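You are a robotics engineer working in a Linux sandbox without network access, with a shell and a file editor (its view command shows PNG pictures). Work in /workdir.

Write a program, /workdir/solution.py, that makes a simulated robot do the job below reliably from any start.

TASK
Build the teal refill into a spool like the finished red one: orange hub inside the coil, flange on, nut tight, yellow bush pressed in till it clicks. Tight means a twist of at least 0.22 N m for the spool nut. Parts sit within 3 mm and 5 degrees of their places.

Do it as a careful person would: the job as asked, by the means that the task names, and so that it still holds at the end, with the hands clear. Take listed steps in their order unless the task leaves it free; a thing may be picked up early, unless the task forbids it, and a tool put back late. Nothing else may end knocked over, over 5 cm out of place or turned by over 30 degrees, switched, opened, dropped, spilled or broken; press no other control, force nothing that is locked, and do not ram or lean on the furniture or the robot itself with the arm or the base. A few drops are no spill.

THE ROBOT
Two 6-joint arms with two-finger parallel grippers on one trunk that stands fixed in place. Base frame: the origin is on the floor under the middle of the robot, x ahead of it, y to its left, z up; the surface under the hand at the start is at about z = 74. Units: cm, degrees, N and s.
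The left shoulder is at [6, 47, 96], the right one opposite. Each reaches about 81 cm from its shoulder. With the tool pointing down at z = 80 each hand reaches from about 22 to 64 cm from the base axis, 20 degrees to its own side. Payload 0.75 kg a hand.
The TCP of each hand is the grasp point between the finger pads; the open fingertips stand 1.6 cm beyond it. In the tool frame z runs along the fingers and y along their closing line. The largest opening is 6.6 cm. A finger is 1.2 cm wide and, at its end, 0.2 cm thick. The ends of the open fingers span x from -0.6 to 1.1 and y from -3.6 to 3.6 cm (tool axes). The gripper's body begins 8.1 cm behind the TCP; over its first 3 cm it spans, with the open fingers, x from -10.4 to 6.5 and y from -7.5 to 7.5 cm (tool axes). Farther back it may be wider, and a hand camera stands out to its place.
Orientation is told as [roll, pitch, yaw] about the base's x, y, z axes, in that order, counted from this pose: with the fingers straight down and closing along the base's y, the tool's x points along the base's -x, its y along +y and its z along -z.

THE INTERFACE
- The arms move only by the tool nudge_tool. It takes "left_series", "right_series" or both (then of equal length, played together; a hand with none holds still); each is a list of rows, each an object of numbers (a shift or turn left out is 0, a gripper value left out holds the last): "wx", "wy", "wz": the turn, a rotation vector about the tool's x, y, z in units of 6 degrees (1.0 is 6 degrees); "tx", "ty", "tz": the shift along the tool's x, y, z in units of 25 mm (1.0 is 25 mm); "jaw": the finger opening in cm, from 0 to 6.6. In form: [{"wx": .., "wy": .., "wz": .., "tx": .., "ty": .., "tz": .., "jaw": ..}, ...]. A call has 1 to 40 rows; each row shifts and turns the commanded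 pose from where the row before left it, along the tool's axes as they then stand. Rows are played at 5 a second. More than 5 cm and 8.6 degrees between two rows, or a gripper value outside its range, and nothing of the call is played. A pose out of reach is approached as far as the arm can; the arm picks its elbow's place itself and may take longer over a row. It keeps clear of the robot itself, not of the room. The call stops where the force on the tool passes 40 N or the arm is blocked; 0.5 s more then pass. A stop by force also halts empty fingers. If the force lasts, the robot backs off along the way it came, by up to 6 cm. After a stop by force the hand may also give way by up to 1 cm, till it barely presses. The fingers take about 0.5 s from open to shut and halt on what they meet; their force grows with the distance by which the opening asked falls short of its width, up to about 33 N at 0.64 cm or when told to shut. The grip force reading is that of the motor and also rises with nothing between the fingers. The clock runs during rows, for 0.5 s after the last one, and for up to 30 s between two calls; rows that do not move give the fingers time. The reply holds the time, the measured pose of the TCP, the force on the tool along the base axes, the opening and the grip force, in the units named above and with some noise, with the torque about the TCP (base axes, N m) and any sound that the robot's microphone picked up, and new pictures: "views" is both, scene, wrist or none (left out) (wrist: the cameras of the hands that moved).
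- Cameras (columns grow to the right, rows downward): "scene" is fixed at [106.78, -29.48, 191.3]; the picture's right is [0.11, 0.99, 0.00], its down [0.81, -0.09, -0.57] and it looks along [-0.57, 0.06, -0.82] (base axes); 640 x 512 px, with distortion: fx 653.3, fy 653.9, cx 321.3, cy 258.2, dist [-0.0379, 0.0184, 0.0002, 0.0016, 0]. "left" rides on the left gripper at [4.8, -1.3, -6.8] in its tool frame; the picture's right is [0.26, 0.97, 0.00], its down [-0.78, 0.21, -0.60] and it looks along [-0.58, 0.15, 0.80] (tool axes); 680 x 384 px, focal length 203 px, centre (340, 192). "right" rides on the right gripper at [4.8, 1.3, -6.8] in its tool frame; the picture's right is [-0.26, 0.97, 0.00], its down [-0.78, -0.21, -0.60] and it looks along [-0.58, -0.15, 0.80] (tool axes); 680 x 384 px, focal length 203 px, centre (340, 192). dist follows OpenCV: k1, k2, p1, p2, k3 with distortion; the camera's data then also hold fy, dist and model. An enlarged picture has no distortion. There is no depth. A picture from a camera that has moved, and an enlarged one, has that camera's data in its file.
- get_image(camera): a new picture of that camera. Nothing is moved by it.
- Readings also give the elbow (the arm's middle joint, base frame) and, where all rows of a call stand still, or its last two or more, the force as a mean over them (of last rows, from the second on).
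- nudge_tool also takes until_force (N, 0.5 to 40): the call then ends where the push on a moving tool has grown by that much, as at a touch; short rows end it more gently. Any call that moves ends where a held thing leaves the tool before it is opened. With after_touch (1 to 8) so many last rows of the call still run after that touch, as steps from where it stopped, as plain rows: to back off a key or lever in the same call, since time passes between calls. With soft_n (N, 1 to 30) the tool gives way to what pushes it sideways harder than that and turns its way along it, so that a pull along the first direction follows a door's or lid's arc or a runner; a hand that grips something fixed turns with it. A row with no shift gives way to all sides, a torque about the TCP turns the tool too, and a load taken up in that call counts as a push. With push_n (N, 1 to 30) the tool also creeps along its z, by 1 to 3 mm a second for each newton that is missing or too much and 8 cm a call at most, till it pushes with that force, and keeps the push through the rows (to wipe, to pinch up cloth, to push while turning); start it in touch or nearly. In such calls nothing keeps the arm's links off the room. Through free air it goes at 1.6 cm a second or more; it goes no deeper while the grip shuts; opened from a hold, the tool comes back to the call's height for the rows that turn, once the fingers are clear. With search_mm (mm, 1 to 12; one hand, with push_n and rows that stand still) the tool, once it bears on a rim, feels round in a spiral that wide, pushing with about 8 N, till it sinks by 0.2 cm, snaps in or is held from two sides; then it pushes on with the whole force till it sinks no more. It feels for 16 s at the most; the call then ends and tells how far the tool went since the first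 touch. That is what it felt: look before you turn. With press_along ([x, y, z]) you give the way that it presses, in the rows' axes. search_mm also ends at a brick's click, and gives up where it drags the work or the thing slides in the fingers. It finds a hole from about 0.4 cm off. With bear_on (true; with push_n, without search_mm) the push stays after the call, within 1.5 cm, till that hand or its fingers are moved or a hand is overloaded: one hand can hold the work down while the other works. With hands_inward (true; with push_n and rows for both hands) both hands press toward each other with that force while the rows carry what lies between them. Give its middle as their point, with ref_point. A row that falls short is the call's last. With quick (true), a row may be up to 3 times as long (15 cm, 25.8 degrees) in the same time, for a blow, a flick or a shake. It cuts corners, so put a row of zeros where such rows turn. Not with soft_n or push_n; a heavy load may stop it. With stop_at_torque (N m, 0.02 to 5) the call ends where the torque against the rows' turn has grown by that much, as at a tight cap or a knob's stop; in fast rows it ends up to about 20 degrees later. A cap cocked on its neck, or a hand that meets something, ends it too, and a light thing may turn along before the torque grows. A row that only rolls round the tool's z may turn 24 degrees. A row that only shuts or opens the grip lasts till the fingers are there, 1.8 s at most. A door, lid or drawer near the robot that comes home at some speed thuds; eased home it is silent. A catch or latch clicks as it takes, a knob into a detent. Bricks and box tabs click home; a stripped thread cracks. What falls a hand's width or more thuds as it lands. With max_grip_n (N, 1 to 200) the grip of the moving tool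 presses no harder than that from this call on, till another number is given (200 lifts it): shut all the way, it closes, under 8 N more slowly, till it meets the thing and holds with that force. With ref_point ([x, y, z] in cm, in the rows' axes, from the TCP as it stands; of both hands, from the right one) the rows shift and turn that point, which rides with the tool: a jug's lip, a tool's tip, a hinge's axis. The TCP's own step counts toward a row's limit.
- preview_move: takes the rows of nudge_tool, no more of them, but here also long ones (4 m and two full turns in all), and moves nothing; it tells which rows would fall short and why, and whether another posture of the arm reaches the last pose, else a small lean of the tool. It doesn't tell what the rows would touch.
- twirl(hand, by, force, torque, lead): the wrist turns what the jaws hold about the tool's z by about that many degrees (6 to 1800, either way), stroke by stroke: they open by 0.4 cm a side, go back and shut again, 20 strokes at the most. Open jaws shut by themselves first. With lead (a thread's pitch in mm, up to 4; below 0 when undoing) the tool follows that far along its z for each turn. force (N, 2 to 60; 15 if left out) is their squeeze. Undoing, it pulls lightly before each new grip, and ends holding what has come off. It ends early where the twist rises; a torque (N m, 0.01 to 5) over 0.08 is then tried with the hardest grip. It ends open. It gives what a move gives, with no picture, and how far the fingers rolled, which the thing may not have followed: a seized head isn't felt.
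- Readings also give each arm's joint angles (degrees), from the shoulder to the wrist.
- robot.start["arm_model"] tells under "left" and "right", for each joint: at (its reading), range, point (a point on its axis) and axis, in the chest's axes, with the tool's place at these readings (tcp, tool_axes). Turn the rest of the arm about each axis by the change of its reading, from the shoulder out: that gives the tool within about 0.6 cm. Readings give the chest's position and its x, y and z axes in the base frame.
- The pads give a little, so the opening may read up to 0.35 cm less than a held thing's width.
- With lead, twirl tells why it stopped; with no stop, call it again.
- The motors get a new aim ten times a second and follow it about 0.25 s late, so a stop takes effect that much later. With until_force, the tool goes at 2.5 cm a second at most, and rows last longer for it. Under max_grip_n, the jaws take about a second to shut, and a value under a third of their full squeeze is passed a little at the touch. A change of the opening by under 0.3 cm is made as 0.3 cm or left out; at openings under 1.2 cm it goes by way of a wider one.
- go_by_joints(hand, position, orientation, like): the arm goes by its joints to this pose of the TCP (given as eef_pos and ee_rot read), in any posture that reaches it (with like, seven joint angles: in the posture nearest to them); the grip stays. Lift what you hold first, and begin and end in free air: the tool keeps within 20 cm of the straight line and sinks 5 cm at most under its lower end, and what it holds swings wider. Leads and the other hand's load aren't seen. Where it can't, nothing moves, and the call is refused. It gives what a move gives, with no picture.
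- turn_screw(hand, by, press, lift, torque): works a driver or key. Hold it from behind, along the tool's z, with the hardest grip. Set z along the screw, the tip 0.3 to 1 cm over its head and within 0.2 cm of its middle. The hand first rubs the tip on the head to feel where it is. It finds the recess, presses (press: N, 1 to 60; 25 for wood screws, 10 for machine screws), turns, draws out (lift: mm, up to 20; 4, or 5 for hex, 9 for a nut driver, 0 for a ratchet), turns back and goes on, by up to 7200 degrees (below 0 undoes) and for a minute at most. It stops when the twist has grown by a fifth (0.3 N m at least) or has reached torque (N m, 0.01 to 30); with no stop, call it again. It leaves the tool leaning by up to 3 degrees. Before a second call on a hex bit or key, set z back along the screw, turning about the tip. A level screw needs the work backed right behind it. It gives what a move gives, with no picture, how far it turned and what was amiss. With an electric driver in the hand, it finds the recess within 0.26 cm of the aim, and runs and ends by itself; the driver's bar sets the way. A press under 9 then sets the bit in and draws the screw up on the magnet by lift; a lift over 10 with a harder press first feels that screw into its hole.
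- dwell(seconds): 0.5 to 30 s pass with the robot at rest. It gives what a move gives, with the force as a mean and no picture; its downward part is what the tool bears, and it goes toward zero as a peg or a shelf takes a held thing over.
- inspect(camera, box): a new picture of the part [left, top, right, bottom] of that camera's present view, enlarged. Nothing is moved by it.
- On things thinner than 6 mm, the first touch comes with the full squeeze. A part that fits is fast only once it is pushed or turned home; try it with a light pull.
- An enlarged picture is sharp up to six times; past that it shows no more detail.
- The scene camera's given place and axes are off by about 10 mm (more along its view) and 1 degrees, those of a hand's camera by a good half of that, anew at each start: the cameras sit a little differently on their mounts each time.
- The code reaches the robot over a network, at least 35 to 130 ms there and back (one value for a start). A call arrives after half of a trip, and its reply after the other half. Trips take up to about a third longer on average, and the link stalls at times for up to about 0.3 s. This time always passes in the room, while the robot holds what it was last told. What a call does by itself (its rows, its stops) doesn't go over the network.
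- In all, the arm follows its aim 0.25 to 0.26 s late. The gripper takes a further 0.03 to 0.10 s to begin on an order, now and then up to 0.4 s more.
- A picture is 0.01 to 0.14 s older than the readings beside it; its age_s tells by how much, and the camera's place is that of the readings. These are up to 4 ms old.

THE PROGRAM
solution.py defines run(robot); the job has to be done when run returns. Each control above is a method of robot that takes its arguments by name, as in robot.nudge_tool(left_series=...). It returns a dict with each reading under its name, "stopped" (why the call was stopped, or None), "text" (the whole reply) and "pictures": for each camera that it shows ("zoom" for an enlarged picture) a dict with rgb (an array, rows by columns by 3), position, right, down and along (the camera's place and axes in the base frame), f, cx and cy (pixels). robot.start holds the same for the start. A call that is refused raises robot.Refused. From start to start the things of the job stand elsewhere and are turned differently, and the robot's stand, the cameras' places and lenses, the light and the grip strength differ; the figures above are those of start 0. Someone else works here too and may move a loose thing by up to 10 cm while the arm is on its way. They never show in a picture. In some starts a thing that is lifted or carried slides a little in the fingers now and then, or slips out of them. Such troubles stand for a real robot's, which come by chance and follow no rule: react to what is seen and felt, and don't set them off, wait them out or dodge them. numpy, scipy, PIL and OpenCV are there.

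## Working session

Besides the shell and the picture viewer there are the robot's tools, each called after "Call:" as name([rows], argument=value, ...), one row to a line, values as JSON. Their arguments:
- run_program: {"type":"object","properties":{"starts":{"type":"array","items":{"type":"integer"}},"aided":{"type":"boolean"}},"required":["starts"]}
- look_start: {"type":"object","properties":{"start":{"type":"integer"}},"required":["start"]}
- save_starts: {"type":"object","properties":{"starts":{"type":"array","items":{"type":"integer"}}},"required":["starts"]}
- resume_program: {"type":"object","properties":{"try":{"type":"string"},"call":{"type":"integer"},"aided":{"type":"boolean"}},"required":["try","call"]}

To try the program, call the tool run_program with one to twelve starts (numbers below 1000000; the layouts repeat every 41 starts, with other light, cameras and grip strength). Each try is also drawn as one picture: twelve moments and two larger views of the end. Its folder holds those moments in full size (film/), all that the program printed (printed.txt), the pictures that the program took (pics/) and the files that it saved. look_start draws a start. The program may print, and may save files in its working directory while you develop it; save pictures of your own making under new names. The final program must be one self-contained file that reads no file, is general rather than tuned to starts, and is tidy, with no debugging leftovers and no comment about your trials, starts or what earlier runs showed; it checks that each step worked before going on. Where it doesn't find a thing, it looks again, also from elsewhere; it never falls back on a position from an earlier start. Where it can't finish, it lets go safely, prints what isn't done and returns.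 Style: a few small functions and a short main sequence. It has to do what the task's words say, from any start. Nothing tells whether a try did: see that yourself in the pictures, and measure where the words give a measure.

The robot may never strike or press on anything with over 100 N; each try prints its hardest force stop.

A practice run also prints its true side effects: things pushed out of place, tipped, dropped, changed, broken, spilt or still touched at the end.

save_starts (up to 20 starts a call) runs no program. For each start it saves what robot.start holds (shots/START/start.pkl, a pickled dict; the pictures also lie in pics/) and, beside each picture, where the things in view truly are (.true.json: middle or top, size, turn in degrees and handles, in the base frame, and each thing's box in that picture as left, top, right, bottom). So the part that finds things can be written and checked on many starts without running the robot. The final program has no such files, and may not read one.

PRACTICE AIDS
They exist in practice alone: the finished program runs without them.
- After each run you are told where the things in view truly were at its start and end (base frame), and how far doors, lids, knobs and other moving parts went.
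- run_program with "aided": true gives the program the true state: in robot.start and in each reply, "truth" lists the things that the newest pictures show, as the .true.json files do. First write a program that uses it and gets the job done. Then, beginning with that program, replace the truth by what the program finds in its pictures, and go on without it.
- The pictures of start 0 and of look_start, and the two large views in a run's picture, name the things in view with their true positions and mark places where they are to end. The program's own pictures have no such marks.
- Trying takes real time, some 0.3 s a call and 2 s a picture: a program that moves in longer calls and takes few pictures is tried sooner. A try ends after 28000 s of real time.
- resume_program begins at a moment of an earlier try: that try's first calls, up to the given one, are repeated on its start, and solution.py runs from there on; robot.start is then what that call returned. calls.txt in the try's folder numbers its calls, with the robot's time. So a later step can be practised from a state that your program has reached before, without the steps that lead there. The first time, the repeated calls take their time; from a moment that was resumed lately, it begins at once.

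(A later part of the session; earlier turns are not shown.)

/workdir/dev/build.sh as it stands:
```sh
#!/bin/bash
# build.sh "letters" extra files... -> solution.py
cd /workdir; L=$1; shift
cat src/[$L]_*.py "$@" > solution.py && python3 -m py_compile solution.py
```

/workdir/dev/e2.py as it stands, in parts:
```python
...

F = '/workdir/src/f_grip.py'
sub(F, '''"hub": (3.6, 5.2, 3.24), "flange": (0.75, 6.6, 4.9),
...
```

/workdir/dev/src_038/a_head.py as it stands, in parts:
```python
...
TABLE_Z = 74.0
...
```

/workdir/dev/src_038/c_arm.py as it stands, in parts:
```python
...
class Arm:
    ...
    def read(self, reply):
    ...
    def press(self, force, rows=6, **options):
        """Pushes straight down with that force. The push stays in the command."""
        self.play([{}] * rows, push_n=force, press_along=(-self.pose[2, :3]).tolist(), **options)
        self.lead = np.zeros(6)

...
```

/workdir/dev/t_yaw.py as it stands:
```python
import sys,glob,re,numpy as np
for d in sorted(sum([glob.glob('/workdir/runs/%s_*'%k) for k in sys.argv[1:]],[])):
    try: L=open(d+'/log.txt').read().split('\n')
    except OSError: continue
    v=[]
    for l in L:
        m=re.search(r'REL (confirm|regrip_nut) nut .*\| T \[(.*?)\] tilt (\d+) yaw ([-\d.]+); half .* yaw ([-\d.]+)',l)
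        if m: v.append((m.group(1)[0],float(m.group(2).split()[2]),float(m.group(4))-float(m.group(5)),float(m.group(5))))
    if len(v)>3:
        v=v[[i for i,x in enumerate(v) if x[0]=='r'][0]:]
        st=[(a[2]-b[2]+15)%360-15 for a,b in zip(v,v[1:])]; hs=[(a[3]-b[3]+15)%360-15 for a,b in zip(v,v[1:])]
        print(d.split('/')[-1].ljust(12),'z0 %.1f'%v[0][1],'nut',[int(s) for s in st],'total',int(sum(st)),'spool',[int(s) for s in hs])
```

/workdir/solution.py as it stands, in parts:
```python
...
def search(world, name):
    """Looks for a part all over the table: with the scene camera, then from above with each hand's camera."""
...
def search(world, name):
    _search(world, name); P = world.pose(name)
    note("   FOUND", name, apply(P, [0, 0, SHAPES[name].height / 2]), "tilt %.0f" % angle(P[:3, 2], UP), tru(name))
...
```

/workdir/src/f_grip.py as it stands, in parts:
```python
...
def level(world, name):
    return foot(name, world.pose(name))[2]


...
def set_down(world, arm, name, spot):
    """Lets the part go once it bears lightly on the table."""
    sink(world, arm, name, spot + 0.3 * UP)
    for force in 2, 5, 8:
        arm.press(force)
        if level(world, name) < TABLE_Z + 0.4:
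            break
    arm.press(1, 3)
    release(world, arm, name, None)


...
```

```bash
cd /workdir && cat src/b_vision.py src/e_survey.py; cat dev/debug.py; cat dev/lg.sh
```

```text
# ---------------------------------------------------------------- shapes

class Shape:
    """A turned part: the rings (r, z) that show as edges, the mouth of its bore first; the tubes
    (r in, r out, z0, z1) it is made of; its upright walls (r, z0, z1); the levels of its lobed outline;
    and the rims (r, z) that show only against what lies behind them."""

    def __init__(self, rings, tubes, walls=(), lobes=(), rims=()):
        self.rings, self.tubes, self.walls, self.lobes, self.rims = rings, tubes, walls, lobes, rims
        self.radius = NUT_LOBE if lobes else max(r for r, _ in rings)
        self.height = rings[0][1]
        self.spin = 30 if lobes else 1

    def hides(self, points, eye, slack=0.04):
        """Which points (in the part's frame) the part hides from the eye."""
        hidden, ray = np.zeros(len(points), bool), eye - points
        rise = np.where(np.abs(ray[:, 2]) < 1e-6, 1e-6, ray[:, 2])
        nearest = -(points[:, :2] * ray[:, :2]).sum(1) / ((ray[:, :2] ** 2).sum(1) + 1e-9)
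        for inner, outer, low, high in self.tubes:
            ends = np.sort(np.clip((np.array([[low + slack], [high - slack]]) - points[:, 2]) / rise, 0, 1), axis=0)
            at = np.vstack([ends, np.clip(nearest, *ends)])
            radii = norm(points[:, :2] + at[..., None] * ray[:, :2], axis=2)
            hidden |= (ends[1] > ends[0]) & (radii[2] < outer - slack) & (radii[:2].max(0) > inner + slack)
        return hidden

    def outline(self, eye):
        """Points and tangents of the edges that the eye sees, in the part's frame, and which are of the bore."""
        points, tangents = [], []
        for r, z in [*self.rings, *self.rims]:
            a = np.linspace(0, 2 * np.pi, int(40 + 14 * r), endpoint=False)
            if (r, z) in self.rims:
                a = a[eye[0] * np.cos(a) + eye[1] * np.sin(a) < r]
            points.append(np.c_[r * np.cos(a), r * np.sin(a), np.full(len(a), z)])
            tangents.append(np.c_[-np.sin(a), np.cos(a), 0 * a])
        for r, low, high in self.walls:
            if np.hypot(*eye[:2]) > 1.1 * r:
                for sign in (-1, 1):
                    a = np.arctan2(eye[1], eye[0]) + sign * np.arccos(r / np.hypot(*eye[:2]))
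                    z = np.linspace(low, high, int(5 + 3 * (high - low)))[1:-1]
                    points.append(np.c_[np.full((len(z), 2), [r * np.cos(a), r * np.sin(a)]), z])
                    tangents.append(np.tile(UP, (len(z), 1)))
        for z in self.lobes:
            a = np.arange(17) * np.pi / 8
            corners = np.c_[np.cos(a), np.sin(a), 0 * a] * np.resize([NUT_LOBE, NUT_VALLEY], 17)[:, None] + z * UP
            for share in (0.2, 0.35, 0.5, 0.65, 0.8):
                points.append(corners[:-1] + share * np.diff(corners, axis=0))
                tangents.append(unit(np.diff(corners, axis=0)))
        bore = np.arange(sum(map(len, points))) < len(points[0])
        points, tangents = np.vstack(points), np.vstack(tangents)
        seen = ~self.hides(points, eye)
        return points[seen], tangents[seen], bore[seen]


class Fingers:
    """The two fingers at an opening, in the tool's frame."""

    radius, spin, lobes = 3.5, 1, ()

    def __init__(self, gap):
        self.gap = gap

    def corners(self, sign, length):
        """The finger's corners at its tip and so far behind it: inner near, inner far, outer near, outer far."""
        tip = np.array([[0.82, 0, 1.6], [-0.15, 0, 1.6], [0.82, 0.28, 1.6], [-0.15, 0.28, 1.6]])
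        taper = np.array([[0.2, 0.092, -1], [-0.353, 0.092, -1], [0.197, 0.418, -1], [-0.353, 0.418, -1]])
        return (np.vstack([tip, tip + length * taper]) + [0, self.gap / 2, 0]) * [1, sign, 1]

    def outline(self, eye):
        share = np.linspace(0.1, 0.9, 18)[:, None]
        lines = [self.corners(sign, 2.0)[pair] for sign in (-1, 1) for pair in ([0, 1], [1, 5], [2, 6])]
        points = np.vstack([a + share * (b - a) for a, b in lines])
        return points, np.repeat([unit(b - a) for a, b in lines], len(share), axis=0), points[:, 2] > 1.59


NUT_LOBE, NUT_VALLEY = 2.3, 1.96
SHAPES = {
    "half": Shape([(0.735, 7.6), (7, 0.4), (2.65, 0.4)],
                  [(0, 7, 0, 0.4), (0, 2.6, 0.3, 0.85), (0.735, 1.1, 0.7, 7.5)], [(1.1, 1.0, 7.2)]),
    "coil": Shape([(2.7, 3.62), (2.95, 3.62), (2.7, -0.02), (6.19, 0.05)], [(2.7, 6.15, 0, 3.6)], [(6.2, 0, 3.6)], rims=[(6.18, 3.55)]),
    "hub": Shape([(1.15, 4.6), (2.62, 3), (2.62, 0), (1.7, 3), (1.7, 4.6), (1.15, 0)],
                 [(1.15, 2.62, 0, 3), (1.15, 1.7, 2.9, 4.6)], [(2.62, 0, 3), (1.7, 3, 4.6)]),
    "flange": Shape([(1.75, 1.73), (7, 0.4), (2.5, 0.4), (2.5, 1.73)], [(1.75, 7, 0, 0.4), (1.75, 2.5, 0.3, 1.73)]),
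    "nut": Shape([(1.125, 1.4), (1.125, 0)], [(1.125, 2.1, 0, 1.4)], lobes=(1.4, 0)),
    "bush": Shape([(0.4, 2), (1.25, 2), (1.25, 1), (0.7, 1), (0.6, 0), (0.4, 0)],
                  [(0.4, 1.25, 1, 2), (0.4, 0.6, 0, 1.1)], [(1.25, 1, 2), (0.7, 0.2, 1)]),
}


# ---------------------------------------------------------------- pictures

def without_windings(tone):
    """Paints the coil in one colour, so that its windings are not taken for edges."""
    red, green, blue = cv2.split(cv2.GaussianBlur(tone, (0, 0), 0.7))
    teal = np.clip(((np.minimum(green, blue) - red) / green - 0.06) / 0.09, 0, 1)[..., None]
    return tone + teal * (np.float32([110, 190, 185]) - tone)


class Picture:
    """A picture with its camera. The pose's axes are the picture's right, its down and the line of sight."""

    def __init__(self, data, pose=None):
        self.pose = self.pose_of(data) if pose is None else pose
        self.rgb = np.asarray(data["rgb"])
        self.size = np.array(self.rgb.shape[1::-1])
        self.f, self.centre = data["f"], np.array([data["cx"], data["cy"]], float) - 0.5
        self.k1, self.k2 = data.get("dist", (0, 0))[:2]
        self.tone = cv2.GaussianBlur(without_windings(16 * np.sqrt(self.rgb.astype(np.float32) + 8)), (0, 0), 0.9)
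        self.covered = np.zeros(self.rgb.shape[:2], np.uint8)

    @staticmethod
    def pose_of(data):
        return make_pose(data["position"],
                         Rotation.from_matrix(np.c_[data["right"], data["down"], data["along"]]).as_matrix())

    @property
    def eye(self):
        return self.pose[:3, 3]

    def project(self, points):
        local = (points - self.eye) @ self.pose[:3, :3]
        flat = local[..., :2] / np.maximum(local[..., 2:], 0.05)
        r2 = np.minimum((flat ** 2).sum(-1, keepdims=True), 1)
        return self.centre + self.f * flat * (1 + self.k1 * r2 + self.k2 * r2 ** 2)

    def on_level(self, pixels, z):
        """Where the rays through these pixels meet the level z."""
        flat = (np.asarray(pixels, float) - self.centre) / self.f
        r2 = (flat ** 2).sum(-1, keepdims=True)
        flat = flat / (1 + self.k1 * r2 + self.k2 * r2 ** 2)
        rays = np.concatenate([flat, np.ones_like(r2)], -1) @ self.pose[:3, :3].T
        return self.eye + rays * (z - self.eye[2]) / np.minimum(rays[..., 2:], -1e-3)

    def shows(self, pixels, margin=3):
        inside = ((pixels > margin) & (pixels < self.size - 1 - margin)).all(-1)
        at = np.clip(pixels, 0, self.size - 1).astype(int)
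        return inside & (self.covered[at[..., 1], at[..., 0]] == 0)

    def cover(self, corners):
        """Marks the hull of these points as not to be looked at."""
        hull = cv2.convexHull(np.clip(self.project(corners), -9000, 9000).astype(np.int32))
        cv2.fillConvexPoly(self.covered, hull, 1)

    def edges(self, pixels, normals, width):
        """Offset and strength of the best edge within width pixels along each normal."""
        steps = np.arange(-width - 1, width + 1.01, 0.5)
        across = normals[:, ::-1] * [-1, 1]
        profile = 0
        for side in (-1.5, 0, 1.5):
            at = ((pixels + side * across)[:, None] + steps[:, None] * normals[:, None]).astype(np.float32)
            profile = profile + cv2.remap(self.tone, at[..., 0], at[..., 1], cv2.INTER_LINEAR,
                                          borderMode=cv2.BORDER_REPLICATE) / 3
        slope = norm(profile[:, 2:] - profile[:, :-2], axis=2)
        before, here, after = slope[:, :-2], slope[:, 1:-1], slope[:, 2:]
        merit = ((here >= before) & (here > after)) * np.sqrt(here) * np.exp(-(steps[2:-2] / width) ** 2)
        pick = np.arange(len(pixels)), merit.argmax(1)
        fine = 0.25 * (before - after)[pick] / np.minimum((before - 2 * here + after)[pick], -1e-6)
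        return steps[2:-2][pick[1]] + np.clip(fine, -0.25, 0.25), here[pick] * (merit[pick] > 0)

    def edge_maps(self, shrink):
        """For eight directions, how much each place of the shrunken picture looks like an edge across it."""
        small = cv2.resize(self.tone, None, fx=1 / shrink, fy=1 / shrink, interpolation=cv2.INTER_AREA)
        gx, gy = cv2.Sobel(small, cv2.CV_32F, 1, 0) / 8, cv2.Sobel(small, cv2.CV_32F, 0, 1) / 8
        slopes = [norm(gx * np.cos(a) + gy * np.sin(a), axis=2) for a in np.arange(8) * np.pi / 8]
        maps = []
        for k in range(8):
            clear = np.maximum(slopes[k] - 2 * slopes[(k + 4) % 8], 0).astype(np.float32)
            maps.append(np.pad(cv2.GaussianBlur(clear / (clear + 6), (0, 0), 0.9), 1))
        return np.array(maps)


class Fit:
    """A pose fitted to a picture: the share and number of its edge points that were found, the share of
    those at the bore, and the pose's covariance."""

    def __init__(self, pose, share=0.0, count=0, bore=0.0, covariance=None):
        self.pose, self.share, self.count, self.bore, self.covariance = pose, share, count, bore, covariance
        self.good, self.merit = share > 0.42 and count > 35, share * count * (1 + bore)


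def visible_outline(picture, shape, pose, blockers, width=0):
    """The edge points that the picture shows: in the part's frame, as pixels, their normals, which are the bore's.
    Of two edges that run within width pixels of each other, the later one is left out."""
    points, tangents, bore = shape.outline(apply(inv(pose), picture.eye))
    world = apply(pose, points)
    pixels = picture.project(world)
    keep = picture.shows(pixels)
    for other, other_pose in blockers:
        keep &= ~other.hides(apply(inv(other_pose), world), apply(inv(other_pose), picture.eye), -0.03)
    along = unit(picture.project(apply(pose, points + 0.01 * tangents)) - pixels)
    normals, spacing = along[:, ::-1] * [1, -1], 0.17 * picture.f / norm(pose[:3, 3] - picture.eye)
    apart = pixels[:, None] - pixels
    twins = (np.abs((apart * normals[:, None]).sum(2)) < width) & (np.abs((apart * along[:, None]).sum(2)) < spacing)
    twins &= (cdist(points, points) > 0.4) & keep
    keep &= ~np.tril(twins).any(1)
    return points[keep], pixels[keep], normals[keep], bore[keep]


def refine(picture, shape, pose, sigma, blockers, widths):
    """Fits the shape's edges to the picture's. sigma: how far the pose may be off (cm, degrees of tilt)."""
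    expected = pose
    axes = np.kron(np.eye(2), pose[:3, :3])
    stiffness = axes / np.r_[[sigma[0]] * 3, np.radians([sigma[1], sigma[1], shape.spin])] ** 2 @ axes.T
    for width in widths:
        points, pixels, normals, bore = visible_outline(picture, shape, pose, blockers, width + 1)
        if len(points) < 12:
            return Fit(pose)
        offset, strength = picture.edges(pixels, normals, width)
        targets, trust = pixels + offset[:, None] * normals, strength ** 2 / (strength ** 2 + 16)
        for _ in range(4):
            world = apply(pose, points)
            now = picture.project(world)
            miss = ((targets - now) * normals).sum(1)
            slope = np.stack([((picture.project(world + e) - now) * normals).sum(1) for e in 1e-3 * np.eye(3)], 1) * 1e3
            jacobian = np.c_[slope, np.cross(world - pose[:3, 3], slope)]
            weight = trust / (1 + (miss / (0.4 * width)) ** 2) ** 2
            normal = jacobian.T @ (weight[:, None] * jacobian) + stiffness
            step = np.linalg.solve(normal, jacobian.T @ (weight * miss) + stiffness @ difference(expected, pose))
            pose = make_pose(pose[:3, 3] + step[:3], turn(step[3:]) @ pose[:3, :3])
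    found = (np.abs(miss) < 0.8) & (strength > 2.5)
    return Fit(pose, found.mean(), int(found.sum()), found[bore].sum() / max(bore.sum(), 8), inv(normal))


def candidates(picture, shape, pose, reach, depth, blockers, count=4):
    """The poses within reach (across the view) and depth (along it) whose edges match the picture best."""
    sight = pose[:3, 3] - picture.eye
    distance = norm(sight)
    zoom = picture.f / max(sight @ picture.pose[:3, 2], 1.0)
    shrink = max(1.0, reach * zoom / 22, min(shape.radius / 45, reach / 4) * zoom)
    maps, step = picture.edge_maps(shrink), 1.4 * shrink / zoom
    grid = np.arange(-np.ceil(reach / step), np.ceil(reach / step) + 1) * step
    first = unit(np.cross(sight, picture.pose[:3, 1]))
    across = (grid[:, None, None] * first + grid[:, None] * np.cross(unit(sight), first)).reshape(-1, 3)
    levels = int(np.ceil(depth * shape.radius / distance / step))
    scored = []
    for spin in np.radians(np.arange(0, 45, 7.5) if shape.lobes else [0]):
        spun = pose @ make_pose(rotation=turn(spin * UP))
        points, _, normals, _ = visible_outline(picture, shape, spun, blockers)
        if len(points) < 12:
            continue
        thin = slice(None, None, 1 + len(points) // 160)
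        bins = np.round(np.arctan2(normals[thin, 1], normals[thin, 0]) / np.pi * 8).astype(int) % 8
        for farther in np.linspace(-depth, depth, 2 * levels + 1):
            shifts = across + farther * unit(sight)
            pixels = picture.project(apply(spun, points[thin]) + shifts[:, None])
            at = np.clip((pixels + 0.5) / shrink + 1, 0, np.array(maps.shape[:0:-1]) - 1).astype(int)
            score = maps[bins, at[..., 1], at[..., 0]].mean(1)
            scored += [(score[k], make_pose(shifts[k]) @ spun) for k in np.argsort(-score)[:12]]
    best = []
    for _, candidate in sorted(scored, key=lambda entry: -entry[0]):
        if len(best) < count and all(norm(candidate[:3, 3] - other[:3, 3]) > 2 * step for other in best):
            best.append(candidate)
    return best, shrink


def locate(picture, shape, pose, reach, depth, tilt, blockers=()):
    """Finds the shape near an expected pose."""
    starts, shrink = candidates(picture, shape, pose, reach, depth, blockers)
    widths = [w for w in shrink * np.array([4, 3, 2, 1.2]) if w > 3] + [3, 2, 1.5]
    fits = [refine(picture, shape, start, (max(reach, depth), tilt), blockers, widths) for start in [pose] + starts]
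    return max(fits, key=lambda fit: fit.merit)



# ---------------------------------------------------------------- finding things by their colours

CELL = 0.25
GRID = np.stack(np.meshgrid(np.arange(14, 92, CELL), np.arange(-86, 50, CELL), indexing="ij"), -1)

# How a part stands out: its height above the table, a measure of its colour, its inner and outer radius.
MARKS = {
    "half": (0.4, lambda r, g, b: np.minimum(r, b), 5.7, 7.0),
    "flange": (0.4, lambda r, g, b: np.minimum(r, b), 5.7, 7.0),
    "coil": (3.6, lambda r, g, b: np.minimum(g, b) - r, 3.0, 6.2),
    "hub": (3.2, lambda r, g, b: np.maximum(np.minimum(r - g, g - b), 0), 0, 2.6),
    "nut": (1.6, lambda r, g, b: -np.maximum(r, b), 1.1, 2.2),
    "bush": (2.3, lambda r, g, b: np.maximum(g - b - np.abs(r - g), 0), 0, 1.25),
}


class Survey:
    """A whole picture seen from above: where the table is bare, and where the finished spool stands."""

    def __init__(self, picture):
        self.picture = picture
        tone, shown = self.from_above(0)
        bright, tint = tone.mean(2), tone - tone.mean(2, keepdims=True)
        grey = shown & (norm(tint, axis=2) < 20) & (bright > 110)
        self.bare = (shown & (norm(tint - np.median(tint[grey], axis=0), axis=2) < 10)
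                     & (bright > 0.65 * np.median(bright[grey])))
        _, labels = cv2.connectedComponents(cv2.erode(self.bare.astype(np.uint8), np.ones((9, 9))))
        core = labels == 1 + np.bincount(labels.ravel())[1:].argmax()
        hull = cv2.fillConvexPoly(np.zeros(bright.shape, np.uint8), cv2.convexHull(np.argwhere(core)[:, ::-1]), 1)
        depth = beyond_near_edge(tone, core)
        self.table = (cv2.dilate(hull, np.ones((9, 9))) > 0) & (depth > 0)
        self.bare &= self.table
        tone = self.from_above(4.4)[0]
        red = np.clip(tone[..., 0] - tone[..., 1] - 2 * np.abs(tone[..., 1] - tone[..., 2]), 0, 40)
        score = np.minimum(ring_mean(red, 3.8, 5.4), ring_mean(tone.min(2) - np.median(bright[grey]), 5.7, 7))
        score *= self.table & (depth > 14)
        self.finished = GRID.reshape(-1, 2)[score.argmax()] if score.max() > 4 else None

    def from_above(self, height):
        pixels = self.picture.project(np.dstack([GRID, np.full(GRID.shape[:2], TABLE_Z + height)])).astype(np.float32)
        return (cv2.remap(self.picture.tone, pixels[..., 0], pixels[..., 1], cv2.INTER_LINEAR,
                          borderMode=cv2.BORDER_REPLICATE), self.picture.shows(pixels, 0))

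    def places(self, name, level, count=5):
        """The likeliest places of a part whose mark is at that level, the best first."""
        height, (_, colour, inner, outer) = level - TABLE_Z, MARKS[name]
        tone, shown = self.from_above(height)
        shade = colour(*cv2.split(tone))
        around = [ring_mean(shade, outer + 0.4, outer + 1.4, sector) for sector in range(6)]
        score = (ring_mean(shade, inner, outer) - np.sort(around, axis=0)[3:5].mean(0)) * (0.4 + 0.6 * self.table) * shown
        if self.finished is not None:
            eye = self.picture.eye
            for top in (2, 4.4, 8):
                seen = eye[:2] + (self.finished - eye[:2]) * (eye[2] - level) / (eye[2] - TABLE_Z - top)
                score[norm(GRID - seen, axis=2) < 6] = 0
        places = []
        for _ in range(count):
            places.append(GRID.reshape(-1, 2)[score.argmax()])
            score[norm(GRID - places[-1], axis=2) < max(outer, 2.5)] = 0
        return places


def beyond_near_edge(tone, core):
    """How far each cell lies beyond the table's near edge, the longest straight step in tone just before the
    table's core. The floor in front of it may have the colour of the table or of the finished spool."""
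    steps = (norm(tone[4:-8] - tone[:-12], axis=2) > 10) & core[12:]
    longest, beyond = 25 / CELL, np.full(core.shape, np.inf)
    for slope in np.linspace(-0.08, 0.08, 17):
        depth = GRID @ [1, -slope]
        counts, bounds = np.histogram(depth[2:-10][steps], np.arange(10, 50, CELL))
        lengths = np.convolve(counts, np.ones(4) / 4, "same")
        if lengths.max() > longest:
            longest, beyond = lengths.max(), depth - bounds[lengths.argmax()]
    return beyond


def ring_mean(image, inner, outer, sector=None):
    """The mean over a ring, or over a sixth of it, round each cell."""
    y, x = np.mgrid[-40:41, -40:41] * CELL
    ring = (np.hypot(x, y) >= inner) & (np.hypot(x, y) <= outer)
    if sector is not None:
        ring &= np.floor(np.arctan2(y, x) / np.pi * 3) % 6 == sector
    return cv2.filter2D(image.astype(np.float32), -1, (ring / ring.sum()).astype(np.float32))

# ---- development hooks
np.set_printoptions(suppress=True, precision=2, linewidth=200)
import pickle
LOG = []; NPIC = [0]; NCALL = [0]; W = [None]
def note(*a):
    open("log.txt", "a").write("[%d] " % NCALL[0] + " ".join(str(x) for x in a) + "\n")
class Spy:
    def __init__(s, r): s.r = r; s.start = r.start; s.Refused = r.Refused; s.truth = {}; s.take(r.start)
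    def take(s, o):
        for t in o.get("truth") or []: s.truth[t["name"].split()[-1]] = t
    def __getattr__(s, n):
        f = getattr(s.r, n)
        def g(**k):
            o = f(**k); NCALL[0] += n != "preview_move"; s.take(o)
            if n not in ("inspect", "get_image", "preview_move"):
                side = k.get("hand") or ("left" if "left_series" in k else "right")
                extra = [l for l in o["text"].split("\n") if not l.startswith(("clock", "left_", "right_", "chest", "left joints", "right joints", "stopped"))]
                extra = [e for e in extra if e.strip() and not e.startswith("stops so")]
                opts = {a: b for a, b in k.items() if "series" not in a and a != "press_along"}
                open("calls.log", "a").write("[%d] t%.1f %s %s n%d %s p%s r%s F%s T%s gap %s gf %s\n" % (NCALL[0], o["clock"], n[:5], side[0], len(k.get(side + "_series", [])), opts or "", o[side+"_eef_pos"], o[side+"_ee_rot"], o[side+"_ft_force"], o[side+"_ft_torque"], o[side+"_finger_gap"], o[side+"_finger_force"]))
                pickle.dump((NCALL[0], n, side, k, {a: b for a, b in o.items() if a not in ("pictures", "truth")}), open("moves.pkl", "ab"))
                if extra or o["stopped"]: note("  !!", n, opts, (o["stopped"] or "")[:110], [e[:150] for e in extra])
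            return o
        return g
def tl(P): return np.degrees(swing(UP, P[:3, 2]))[:2]
def tru(name):
    t = W[0].robot.truth.get(name)
    return "" if not t else "TRUE %s foot %s tilt %s yaw %s" % (t["centre"], t["foot_top_z"][0], t["tilt"], t["yaw"])
_locate = locate
def locate(picture, shape, pose, reach, depth, tilt, blockers=()):
    fit = _locate(picture, shape, pose, reach, depth, tilt, blockers)
    if tilt == 20 and fit.share < 0.62 and pose[2, 2] < 0.9999: return fit
    name = ([k for k, v in SHAPES.items() if v is shape] or ["other"])[0]
    im = picture.rgb[:, :, ::-1].copy(); im[picture.covered > 0] = im[picture.covered > 0] // 2 + np.uint8([40, 0, 0])
    for P, col in ((pose, (0, 0, 255)), (fit.pose, (0, 255, 0))):
        for u, v in visible_outline(picture, shape, P, blockers)[1]: cv2.circle(im, (int(u*16), int(v*16)), 14, col, -1, cv2.LINE_AA, 4)
    cv2.putText(im, "%s %.2f %d b%.2f" % (name, fit.share, fit.count, fit.bore), (5, 45), 0, 0.9, (255, 0, 255), 2)
    NPIC[0] += 1; cv2.imwrite("fit%03d.jpg" % NPIC[0], im)
    note("   fit%03d %s %s sh%.2f n%d b%.2f reach%.1f d%s tilt%s" % (NPIC[0], "scene" if picture.size[1] > 400 else "wrist", name, fit.share, fit.count, fit.bore, reach, fit.pose[:3, 3] - pose[:3, 3], tl(fit.pose)))
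    return fit
_update = World.update
def update(self, camera, name, fit):
    W[0] = self; ok = _update(self, camera, name, fit)
    if not ok: note("      REJECTED", camera, name)
    elif name in SHAPES and TRUTH_LOG: note("      ->", name, apply(self.pose(name), [0, 0, SHAPES[name].height / 2]), tl(self.pose(name)), tru(name))
    return ok
World.update = update
TRUTH_LOG = False
_settle = Arm.settle
def settle(self, goal, point, *a, **k):
    n = NCALL[0]; e0 = difference(goal @ make_pose(point), self.pose @ make_pose(point)); _settle(self, goal, point, *a, **k)
    e = difference(goal @ make_pose(point), self.pose @ make_pose(point))
    note("   settle %d: %s -> %s %s" % (NCALL[0] - n, e0[:3], e[:3], np.degrees(e[3:]).round(1)))
Arm.settle = settle

def trel(name):
    T = W[0].robot.truth
    if name not in T or "half" not in T: return ""
    d = np.array(T[name]["centre"]) - T["half"]["centre"] + [0, 0, 3.8 - SHAPES[name].height / 2]
    return "%s tilt %s yaw %s; half %s yaw %s" % (d, T[name]["tilt"], T[name]["yaw"], T["half"]["centre"][:2], T["half"]["yaw"])
def rel(w, name, tag=""):
    P = inv(w.pose("half")) @ w.pose(name); note("  REL", tag, name, P[:3, 3], tl(P), "| T", trel(name))
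def traced(fn, show):
    def g(*a, **k):
        note(fn.__name__.upper(), *[x if not isinstance(x, Arm) else x.side for x in a if not isinstance(x, World)])
        try: return fn(*a, **k)
        except Trouble as t: note("TROUBLE in", fn.__name__, t); raise
        finally:
            if show and "half" in W[0].local: rel(W[0], show if show != 1 else [x for x in a if isinstance(x, str)][0], fn.__name__)
    return g
for _n, _s in dict(pick=0, move_to_spot=0, search=0, carry_to_spool=1, lower=1, regrip_nut="nut", recover=0, stand_up=0, put_on=0, tighten=0, press_in=0, draw_half_near=0, set_down=0, got_down=1).items(): globals()[_n] = traced(globals()[_n], _s)
STEPS = [(globals()[f.__name__], a, b) for f, a, b in STEPS]
_roll_to = Arm.roll_to
def roll_to(self, *a, **k):
    r = _roll_to(self, *a, **k)
    if k: note("   roll", k, "q6 %.1f twist %.2f z %.2f" % (self.roll, self.twist, self.pose[2, 3]), self.reply["right_ft_force"])
    return r
Arm.roll_to = roll_to
_confirm = confirm
def confirm(world, arm, name, height):
    _put = world.put
    def put(*a): rel(world, name, "confirm"); _put(*a)
    world.put = put
    try: _confirm(world, arm, name, height)
    except Trouble as t: rel(world, name, "confirm FAILED " + str(t)); raise
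    finally: del world.put
_init = World.__init__
def init(self, robot): W[0] = self; _init(self, Spy(robot))
World.__init__ = init
#!/bin/bash
# lg.sh run_dir : troubles and key lines
for d in "$@"; do echo "== $d"; grep -E "TROUBLE|!!|FAILED|REJECTED|RECOVER|STAND_UP|DROP|FOUND|LAID|SEARCH" $d/log.txt | awk '{k=$1; if ($2=="TROUBLE" && k==p) next; p=($2=="TROUBLE")?k:""; print}' | cut -c1-170 | head -${N:-14}; echo "  twists: $(grep -o "twist [-0-9.]*\|REGRIP" $d/log.txt | sed 's/twist //; s/REGRIP/|/' | tr '\n' ' ')"; done
```

```bash
cd /workdir && cp -r src dev/src_045 && python3 - <<'E'
p='src/f_grip.py'; s=open(p).read()
old='''        if level(world, name) < TABLE_Z + 0.4:
            break
    arm.press(1, 3)'''
new='''        if level(world, name) < TABLE_Z + 0.08 * force:
            break
    arm.press(1, 3)'''
assert s.count(old)==1
open(p,'w').write(s.replace(old,new))
E
dev/build.sh abcdefg dev/debug.py && echo built
```

```text
built
```

Call:
run_program(starts=[130,131,132,134,136,137,138,139,141,181], aided=true)

```text
start 130: the program ran to its end; ended at 602 s after 479 calls; force stops 0; side effects: none; picture: runs/046_start130/film.png
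truly, at the start (base frame, cm): empty spool half middle [49.9, -8.5, 77.8], turned -85.0 degrees; teal refill coil middle [50.6, 11.1, 75.8], turned 31.0 degrees; orange hub middle [58.8, 27.4, 76.7], turned -88.0 degrees; top flange middle [45.6, -27.6, 74.9], turned -56.0 degrees; spool nut middle [51.5, 27.2, 75.1], turned -88.0 degrees; yellow bush middle [46.1, 27.1, 75.5], turned -88.0 degrees; purple parts tray middle [53.3, 27.3, 74.7], turned -88.0 degrees
truly, at the end (base frame, cm): empty spool half middle [51.7, -11.9, 77.8], turned 61.0 degrees; teal refill coil middle [51.7, -11.9, 76.2], turned 180.0 degrees; orange hub middle [51.7, -11.8, 77.3], turned 5.0 degrees; top flange middle [51.8, -11.9, 78.9], turned 102.0 degrees; spool nut middle [51.7, -11.9, 80.5], turned 0.0 degrees; yellow bush middle [51.7, -11.9, 81.6], turned -139.0 degrees; purple parts tray middle [53.3, 27.2, 74.7], turned -88.0 degrees

start 131: the program ran to its end; ended at 461 s after 365 calls; force stops 0; side effects: none; picture: runs/046_start131/film.png
truly, at the start (base frame, cm): empty spool half middle [43.4, -27.1, 77.8], turned -173.0 degrees; teal refill coil middle [38.3, -7.7, 75.8], turned -101.0 degrees; orange hub middle [48.2, 7.2, 76.7], turned -89.0 degrees; top flange middle [46.1, -52.2, 74.9], turned -1.0 degrees; spool nut middle [40.9, 7.1, 75.1], turned -89.0 degrees; yellow bush middle [35.5, 7.0, 75.5], turned -89.0 degrees; purple parts tray middle [42.7, 7.1, 74.7], turned -89.0 degrees; finished red spool middle [66.3, -38.8, 78.3], turned -81.0 degrees
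truly, at the end (base frame, cm): empty spool half middle [45.1, -26.4, 77.8], turned -21.0 degrees; teal refill coil middle [45.1, -26.5, 76.2], turned 31.0 degrees; orange hub middle [45.1, -26.4, 77.3], turned 12.0 degrees; top flange middle [45.1, -26.4, 78.9], turned -169.0 degrees; spool nut middle [45.1, -26.4, 80.5], turned 34.0 degrees; yellow bush middle [45.1, -26.4, 81.6], turned -133.0 degrees; purple parts tray middle [42.8, 7.2, 74.7], turned -89.0 degrees; finished red spool middle [66.3, -38.8, 78.3], turned -81.0 degrees

start 132: the program ran to its end; ended at 445 s after 344 calls; force stops 0; side effects: none; picture: runs/046_start132/film.png
truly, at the start (base frame, cm): empty spool half middle [46.1, -28.0, 77.8], turned -90.0 degrees; teal refill coil middle [51.3, -10.8, 75.8], turned 132.0 degrees; orange hub middle [48.1, 6.5, 76.7], turned -96.0 degrees; top flange middle [42.9, -50.2, 74.9], turned 171.0 degrees; spool nut middle [40.9, 7.3, 75.1], turned -96.0 degrees; yellow bush middle [35.5, 7.8, 75.5], turned -96.0 degrees; finished red spool middle [66.5, -36.9, 78.3], turned -91.0 degrees; purple parts tray middle [42.7, 7.1, 74.7], turned -96.0 degrees
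truly, at the end (base frame, cm): empty spool half middle [48.2, -26.6, 77.8], turned 76.0 degrees; teal refill coil middle [48.2, -26.6, 76.2], turned -75.0 degrees; orange hub middle [48.3, -26.5, 77.3], turned 15.0 degrees; top flange middle [48.3, -26.5, 78.9], turned 6.0 degrees; spool nut middle [48.2, -26.6, 80.5], turned 31.0 degrees; yellow bush middle [48.2, -26.6, 81.6], turned -133.0 degrees; purple parts tray middle [42.6, 7.2, 74.7], turned -96.0 degrees; finished red spool middle [66.5, -36.9, 78.3], turned -91.0 degrees

start 134: the program ran to its end; ended at 834 s after 658 calls; force stops 0; side effects: none; picture: runs/046_start134/film.png
truly, at the start (base frame, cm): empty spool half middle [43.3, -27.5, 77.8], turned -174.0 degrees; teal refill coil middle [40.0, -9.5, 75.8], turned 151.0 degrees; orange hub middle [47.6, 7.0, 76.7], turned -90.0 degrees; top flange middle [36.8, -52.3, 74.9], turned 37.0 degrees; spool nut middle [40.3, 7.0, 75.1], turned -90.0 degrees; yellow bush middle [34.9, 7.0, 75.5], turned -90.0 degrees; purple parts tray middle [42.1, 7.0, 74.7], turned -90.0 degrees; finished red spool middle [68.5, -37.0, 78.3], turned -76.0 degrees
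truly, at the end (base frame, cm): empty spool half middle [50.3, -24.9, 77.8], turned -103.0 degrees; teal refill coil middle [50.3, -24.9, 76.2], turned -154.0 degrees; orange hub middle [50.3, -24.9, 77.3], turned -72.0 degrees; top flange middle [50.3, -24.9, 78.9], turned 144.0 degrees; spool nut middle [50.3, -24.9, 80.5], turned -55.0 degrees; yellow bush middle [50.3, -24.9, 81.6], turned -131.0 degrees; purple parts tray middle [42.2, 7.1, 74.7], turned -91.0 degrees; finished red spool middle [68.5, -37.0, 78.3], turned -76.0 degrees

start 136: the program ran to its end; ended at 651 s after 476 calls; force stops 0; side effects: none; picture: runs/046_start136/film.png
truly, at the start (base frame, cm): empty spool half middle [46.7, -32.3, 77.8], turned 162.0 degrees; teal refill coil middle [40.1, -11.4, 75.8], turned 84.0 degrees; orange hub middle [47.8, 7.3, 76.7], turned -82.0 degrees; top flange middle [37.9, -54.4, 74.9], turned -124.0 degrees; spool nut middle [40.6, 6.4, 75.1], turned -82.0 degrees; yellow bush middle [35.2, 5.6, 75.5], turned -82.0 degrees; purple parts tray middle [42.3, 6.6, 74.7], turned -82.0 degrees; finished red spool middle [70.0, -36.5, 78.3], turned -68.0 degrees
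truly, at the end (base frame, cm): empty spool half middle [48.6, -30.2, 77.8], turned -88.0 degrees; teal refill coil middle [48.6, -30.1, 76.2], turned 169.0 degrees; orange hub middle [48.6, -30.2, 77.3], turned -36.0 degrees; top flange middle [48.6, -30.2, 78.9], turned 33.0 degrees; spool nut middle [48.6, -30.2, 80.5], turned -14.0 degrees; yellow bush middle [48.6, -30.2, 81.6], turned -137.0 degrees; purple parts tray middle [42.4, 6.7, 74.7], turned -82.0 degrees

start 137: the program ran to its end; ended at 629 s after 492 calls; force stops 0; side effects: none; picture: runs/046_start137/film.png
truly, at the start (base frame, cm): empty spool half middle [56.1, -23.0, 77.8], turned -90.0 degrees; teal refill coil middle [52.8, -5.7, 75.8], turned -146.0 degrees; orange hub middle [59.6, 11.1, 76.7], turned -94.0 degrees; top flange middle [50.5, -40.2, 74.9], turned -179.0 degrees; spool nut middle [52.3, 11.5, 75.1], turned -94.0 degrees; yellow bush middle [46.9, 11.9, 75.5], turned -94.0 degrees; purple parts tray middle [54.1, 11.4, 74.7], turned -94.0 degrees
truly, at the end (base frame, cm): empty spool half middle [54.3, -23.3, 77.8], turned 59.0 degrees; teal refill coil middle [54.2, -23.3, 76.2], turned -11.0 degrees; orange hub middle [54.3, -23.2, 77.3], turned 11.0 degrees; top flange middle [54.3, -23.2, 78.9], turned -16.0 degrees; spool nut middle [54.3, -23.3, 80.5], turned 1.0 degrees; yellow bush middle [54.3, -23.3, 81.6], turned -139.0 degrees; purple parts tray middle [54.0, 11.4, 74.7], turned -94.0 degrees

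start 138: the program ran to its end; ended at 548 s after 419 calls; force stops 0; side effects: none; picture: runs/046_start138/film.png
truly, at the start (base frame, cm): empty spool half middle [56.3, -31.7, 77.8], turned 19.0 degrees; teal refill coil middle [49.9, -11.1, 75.8], turned -171.0 degrees; orange hub middle [57.8, 7.4, 76.7], turned -85.0 degrees; top flange middle [58.2, -54.0, 74.9], turned 160.0 degrees; spool nut middle [50.5, 6.8, 75.1], turned -85.0 degrees; yellow bush middle [45.1, 6.3, 75.5], turned -85.0 degrees; purple parts tray middle [52.3, 6.9, 74.7], turned -85.0 degrees
truly, at the end (base frame, cm): empty spool half middle [57.4, -27.8, 77.8], turned 150.0 degrees; teal refill coil middle [57.5, -27.8, 76.2], turned -64.0 degrees; orange hub middle [57.4, -27.8, 77.3], turned -13.0 degrees; top flange middle [57.3, -27.8, 78.9], turned -13.0 degrees; spool nut middle [57.4, -27.8, 80.5], turned -24.0 degrees; yellow bush middle [57.4, -27.8, 81.6], turned -122.0 degrees; purple parts tray middle [52.5, 7.0, 74.7], turned -86.0 degrees

start 139: the program ran to its end; ended at 511 s after 407 calls; force stops 0; side effects: none; picture: runs/046_start139/film.png
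truly, at the start (base frame, cm): empty spool half middle [53.3, -29.8, 77.8], turned 25.0 degrees; teal refill coil middle [48.4, -12.0, 75.8], turned -178.0 degrees; orange hub middle [54.4, 5.5, 76.7], turned -93.0 degrees; top flange middle [53.0, -52.8, 74.9], turned -26.0 degrees; spool nut middle [47.1, 5.9, 75.1], turned -93.0 degrees; yellow bush middle [41.7, 6.1, 75.5], turned -93.0 degrees; purple parts tray middle [48.9, 5.8, 74.7], turned -93.0 degrees
truly, at the end (base frame, cm): empty spool half middle [55.8, -30.4, 77.8], turned 170.0 degrees; teal refill coil middle [55.9, -30.4, 76.2], turned -53.0 degrees; orange hub middle [55.8, -30.5, 77.3], turned -11.0 degrees; top flange middle [55.8, -30.5, 78.9], turned 147.0 degrees; spool nut middle [55.8, -30.4, 80.5], turned -10.0 degrees; yellow bush middle [55.8, -30.4, 81.6], turned -130.0 degrees; purple parts tray middle [48.9, 5.8, 74.7], turned -93.0 degrees

start 141: the program ran to its end; ended at 686 s after 496 calls; force stops 0; side effects: none; picture: runs/046_start141/film.png
truly, at the start (base frame, cm): empty spool half middle [51.1, -33.0, 77.8], turned -90.0 degrees; teal refill coil middle [52.3, -15.0, 75.8], turned 172.0 degrees; orange hub middle [53.7, 2.1, 76.7], turned -84.0 degrees; top flange middle [43.3, -54.4, 74.9], turned -74.0 degrees; spool nut middle [46.4, 1.3, 75.1], turned -84.0 degrees; yellow bush middle [41.1, 0.7, 75.5], turned -84.0 degrees; purple parts tray middle [48.2, 1.5, 74.7], turned -84.0 degrees; finished red spool middle [70.9, -42.3, 78.3], turned -67.0 degrees
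truly, at the end (base frame, cm): empty spool half middle [51.6, -33.8, 77.8], turned 57.0 degrees; teal refill coil middle [51.6, -33.8, 76.2], turned -59.0 degrees; orange hub middle [51.6, -33.8, 77.3], turned 7.0 degrees; top flange middle [51.6, -33.8, 78.9], turned 102.0 degrees; spool nut middle [51.6, -33.8, 80.5], turned 25.0 degrees; yellow bush middle [51.6, -33.8, 81.6], turned -50.0 degrees; purple parts tray middle [48.2, 1.5, 74.7], turned -84.0 degrees

start 181: the program ran to its end; ended at 569 s after 459 calls; force stops 0; side effects: none; picture: runs/046_start181/film.png
truly, at the start (base frame, cm): empty spool half middle [50.4, -17.5, 77.8], turned 21.0 degrees; teal refill coil middle [57.7, 1.1, 75.8], turned -173.0 degrees; orange hub middle [57.3, 17.0, 76.7], turned -93.0 degrees; top flange middle [46.0, -40.3, 74.9], turned 67.0 degrees; spool nut middle [50.0, 17.3, 75.1], turned -93.0 degrees; yellow bush middle [44.6, 17.6, 75.5], turned -93.0 degrees; purple parts tray middle [51.8, 17.2, 74.7], turned -93.0 degrees
truly, at the end (base frame, cm): empty spool half middle [52.1, -16.7, 77.8], turned 165.0 degrees; teal refill coil middle [52.2, -16.6, 76.2], turned -41.0 degrees; orange hub middle [52.1, -16.6, 77.3], turned 12.0 degrees; top flange middle [52.0, -16.6, 78.9], turned -120.0 degrees; spool nut middle [52.1, -16.7, 80.5], turned -29.0 degrees; yellow bush middle [52.1, -16.7, 81.6], turned -135.0 degrees; purple parts tray middle [51.8, 17.1, 74.7], turned -92.0 degrees
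```

```bash
cd /workdir && N=9 dev/lg.sh runs/046_* 2>&1 | grep -v "heard" | cut -c1-220; python3 dev/t_yaw.py 046
```

```text
== runs/046_start130
[101] SEARCH half
  twists: | 0.07 | 0.04 | 0.04 | 0.39 | 0.07 0.13 0.41 0.32 0.45 0.40 0.48 
== runs/046_start131
[317]   !! nudge_tool {'push_n': 5, 'search_mm': 4}  ['the right tool went since the first touch: [-0.17, 0.9, -0.07]']
  twists: | 0.03 | 0.00 | 0.09 | 0.33 | -0.02 0.03 0.20 0.23 0.43 0.49 0.53 
== runs/046_start132
[171]   !! nudge_tool {'push_n': 5, 'search_mm': 4} stopped in row 6 (right hand): it sank and bears again, or is held from two sides; the commanded pose is now t ['the r
  twists: | -0.02 | 0.01 | 0.06 | 0.37 | -0.03 0.06 0.38 0.26 0.34 0.43 0.43 0.44 
== runs/046_start134
[100] TROUBLE in pick the hub is not where it was
[100] RECOVER hub False
[104] SEARCH hub
[262] TROUBLE in put_on the hub does not go on
[262] RECOVER hub False
[278] SEARCH hub
[363]   !! nudge_tool {'push_n': 5, 'search_mm': 4} stopped in row 6 (right hand): it sank and bears again, or is held from two sides; the commanded pose is now t ['the r
[407]   !! nudge_tool {'push_n': 5, 'search_mm': 4} stopped in row 6 (right hand): it sank and bears again, or is held from two sides; the commanded pose is now t ['the r
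[410] TROUBLE in got_down the nut is not seen in the fingers
  twists: | 0.06 | 0.05 | 0.11 | 0.39 | -0.13 0.12 0.21 0.20 0.24 0.40 0.38 | -0.03 0.01 0.15 0.27 0.24 0.39 0.32 0.39 | 0.12 0.29 0.24 0.28 0.35 0.39 0.30 0.35 | -0.02 0.07 0.16 0.42 0.20 0.30 0.45 0.46 
== runs/046_start136
[169]   !! nudge_tool {'push_n': 5, 'search_mm': 4} stopped in row 6 (right hand): it sank and bears again, or is held from two sides; the commanded pose is now t ['the r
[354]   !! nudge_tool {'push_n': 5, 'search_mm': 4}  ['the right tool went since the first touch: [0.03, 0.81, -0.29]']
[357] TROUBLE in got_down the bush is not seen in the fingers
[357] RECOVER bush False
[373] SEARCH bush
[382] TROUBLE in pick the bush is not where it was
[382] RECOVER bush False
[386] SEARCH bush
[425]   !! nudge_tool {'push_n': 5, 'search_mm': 4}  ['the right tool went since the first touch: [0.08, -0.71, -0.11]']
  twists: | 0.09 | 0.02 | -0.01 | 0.32 | -0.11 0.17 0.28 0.27 0.32 0.37 | 0.03 0.15 0.28 0.26 0.38 0.41 0.56 | 0.15 0.30 0.36 0.33 0.51 0.46 
== runs/046_start137
  twists: | 0.05 | 0.05 | 0.06 | 0.35 | 0.04 0.13 0.15 0.31 0.33 0.30 0.46 | 0.05 0.21 0.34 0.45 0.43 0.56 
== runs/046_start138
[111]       REJECTED right hub
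[175]   !! nudge_tool {'push_n': 5, 'search_mm': 4} stopped in row 6 (right hand): it sank and bears again, or is held from two sides; the commanded pose is now t ['the r
[369] SEARCH flange
  twists: | 0.05 | 0.01 | 0.05 | 0.29 | 0.01 0.16 0.23 0.30 0.39 0.34 0.51 0.44 | 0.07 0.15 0.29 0.32 0.34 0.27 0.39 0.46 0.49 
== runs/046_start139
[170]   !! nudge_tool {'push_n': 5, 'search_mm': 4}  ['the right tool went since the first touch: [0.11, -0.09, -0.07]']
[191]   !! nudge_tool {'push_n': 5, 'search_mm': 4} stopped in row 6 (right hand): it sank and bears again, or is held from two sides; the commanded pose is now t ['the r
[274]       REJECTED right half
  twists: | 0.07 | 0.08 | 0.11 | 0.35 | 0.02 0.23 0.40 0.53 0.42 
== runs/046_start141
[183]   !! nudge_tool {'push_n': 5, 'search_mm': 4}  ['the right tool went since the first touch: [-0.57, -1.02, -0.41]']
[206]   !! nudge_tool {'push_n': 5, 'search_mm': 4} stopped in row 6 (right hand): it sank and bears again, or is held from two sides; the commanded pose is now t ['the r
[354]   !! nudge_tool {'push_n': 5, 'search_mm': 4}  ['the right tool went since the first touch: [0.49, -0.2, -0.52]']
[357] TROUBLE in got_down the bush is not seen in the fingers
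[357] RECOVER bush False
[373] SEARCH bush
[377] STAND_UP bush
  twists: | 0.07 | 0.02 | 0.14 | 0.46 | -0.03 0.10 0.16 0.41 0.37 0.47 0.43 
== runs/046_start181
[32] TROUBLE in pick the coil is not where it was
[32] RECOVER coil False
[36] SEARCH coil
  twists: | 0.07 | 0.07 | 0.06 | 0.37 | 0.11 0.24 0.38 0.30 0.35 0.41 0.12 | 0.10 0.28 0.38 0.41 0.46 0.56 
046_start130 z0 6.4 nut [322, 311, 320, 131, 2] total 1086 spool [2, 1, 0, 173, 37]
046_start131 z0 6.4 nut [314, 318, 306, 145, 2] total 1085 spool [2, 6, -1, 177, 25]
046_start132 z0 6.4 nut [302, 317, 306, 158, 3] total 1086 spool [1, 2, 3, 162, 27]
046_start134 z0 6.4 nut [303, 323, 308, 148, 4, 0, 0, 0] total 1086 spool [3, 1, 0, 173, 19, 28, 34, 32]
046_start136 z0 6.4 nut [308, 315, 305, 155, 1, 2, 0] total 1086 spool [1, 11, -1, 164, 21, 23, 31]
046_start137 z0 6.4 nut [287, 323, 307, 166, 2, 0] total 1085 spool [1, 1, 0, 156, 22, 33]
046_start138 z0 6.4 nut [290, 320, 305, 168, 4, 0] total 1087 spool [1, 6, 0, 152, 23, 43]
046_start139 z0 6.4 nut [335, 303, 323, 122, 2] total 1085 spool [1, 5, 0, 183, 28]
046_start141 z0 6.4 nut [315, 322, 307, 139, 2] total 1085 spool [5, 1, 0, 182, 23]
046_start181 z0 6.4 nut [321, 305, 323, 150, 4, 0] total 1103 spool [1, 2, 2, 152, 23, 35]
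```

```bash
cd /workdir && dev/build.sh abcdefg && wc -l solution.py && python3 - <<'E'
import ast,re,collections
src=open('solution.py').read(); t=ast.parse(src)
names=collections.Counter(re.findall(r'[A-Za-z_]\w*',src))
for n in ast.walk(t):
    if isinstance(n,(ast.FunctionDef,ast.ClassDef)) and names[n.name]<2: print('unused def',n.name)
    if isinstance(n,ast.FunctionDef):
        body=ast.unparse(ast.Module(n.body,[]))
        for a in n.args.args:
            if a.arg!='self' and not re.search(r'\b'+a.arg+r'\b',body): print('unused arg',n.name,a.arg)
        stores={x.id for x in ast.walk(n) if isinstance(x,ast.Name) and isinstance(x.ctx,ast.Store)}
        loads={x.id for x in ast.walk(n) if isinstance(x,ast.Name) and isinstance(x.ctx,ast.Load)}
        for s in stores-loads-{'_'}: print('unused var',n.name,s)
for n in t.body:
    if isinstance(n,ast.Assign):
        for x in ast.walk(n.targets[0]):
            if isinstance(x,ast.Name) and names[x.id]<2: print('unused const',x.id)
attrs=collections.Counter(x.attr for x in ast.walk(t) if isinstance(x,ast.Attribute) and isinstance(x.ctx,ast.Load))
for x in ast.walk(t):
    if isinstance(x,ast.Attribute) and isinstance(x.ctx,ast.Store) and not attrs[x.attr]: print('unused attr',x.attr)
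print('maxlen',max(map(len,src.split('\n'))), [i+1 for i,l in enumerate(src.split('\n')) if len(l)>125])
print([ (n.name,n.end_lineno-n.lineno+1) for n in ast.walk(t) if isinstance(n,ast.FunctionDef) and n.end_lineno-n.lineno>22])
E
grep -n -i -E "open\(|truth|pickle|debug|trial|print\(|start [0-9]" solution.py; grep -n "#" solution.py
```

```text
1429 solution.py
unused arg outline eye
maxlen 136 [147, 543, 712, 718]
[('candidates', 30), ('pick', 25), ('outline', 26)]
1425:        print(f"Stopped: {trouble}. Not done: {', '.join(what for _, _, what in to_do)}.")
1429:        print(f"The hands are not clear: {trouble}.")
69:# ---------------------------------------------------------------- shapes
157:# ---------------------------------------------------------------- pictures
331:# ---------------------------------------------------------------- arms
505:# ---------------------------------------------------------------- where everything is
740:# ---------------------------------------------------------------- finding things by their colours
745:# How a part stands out: its height above the table, a measure of its colour, its inner and outer radius.
825:# ---------------------------------------------------------------- taking, carrying and setting down
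827:# The fingertips' height above the part's underside, the opening to come with, the opening read when holding.
831:WAIST = np.array([0, 0, 1.4])  # in the widest section of both the hub and the bush
1125:# ---------------------------------------------------------------- the job
1127:# Heights of a part's underside on the spool: just before it meets a close fit, where it is let go, where it then rests.
1132:TIGHT = 0.3  # N m at the wrist's motor: the nut's 0.22 and the joint's own friction
1133:SURE = 0.4  # by so much in all the noisy readings have to pass that
```

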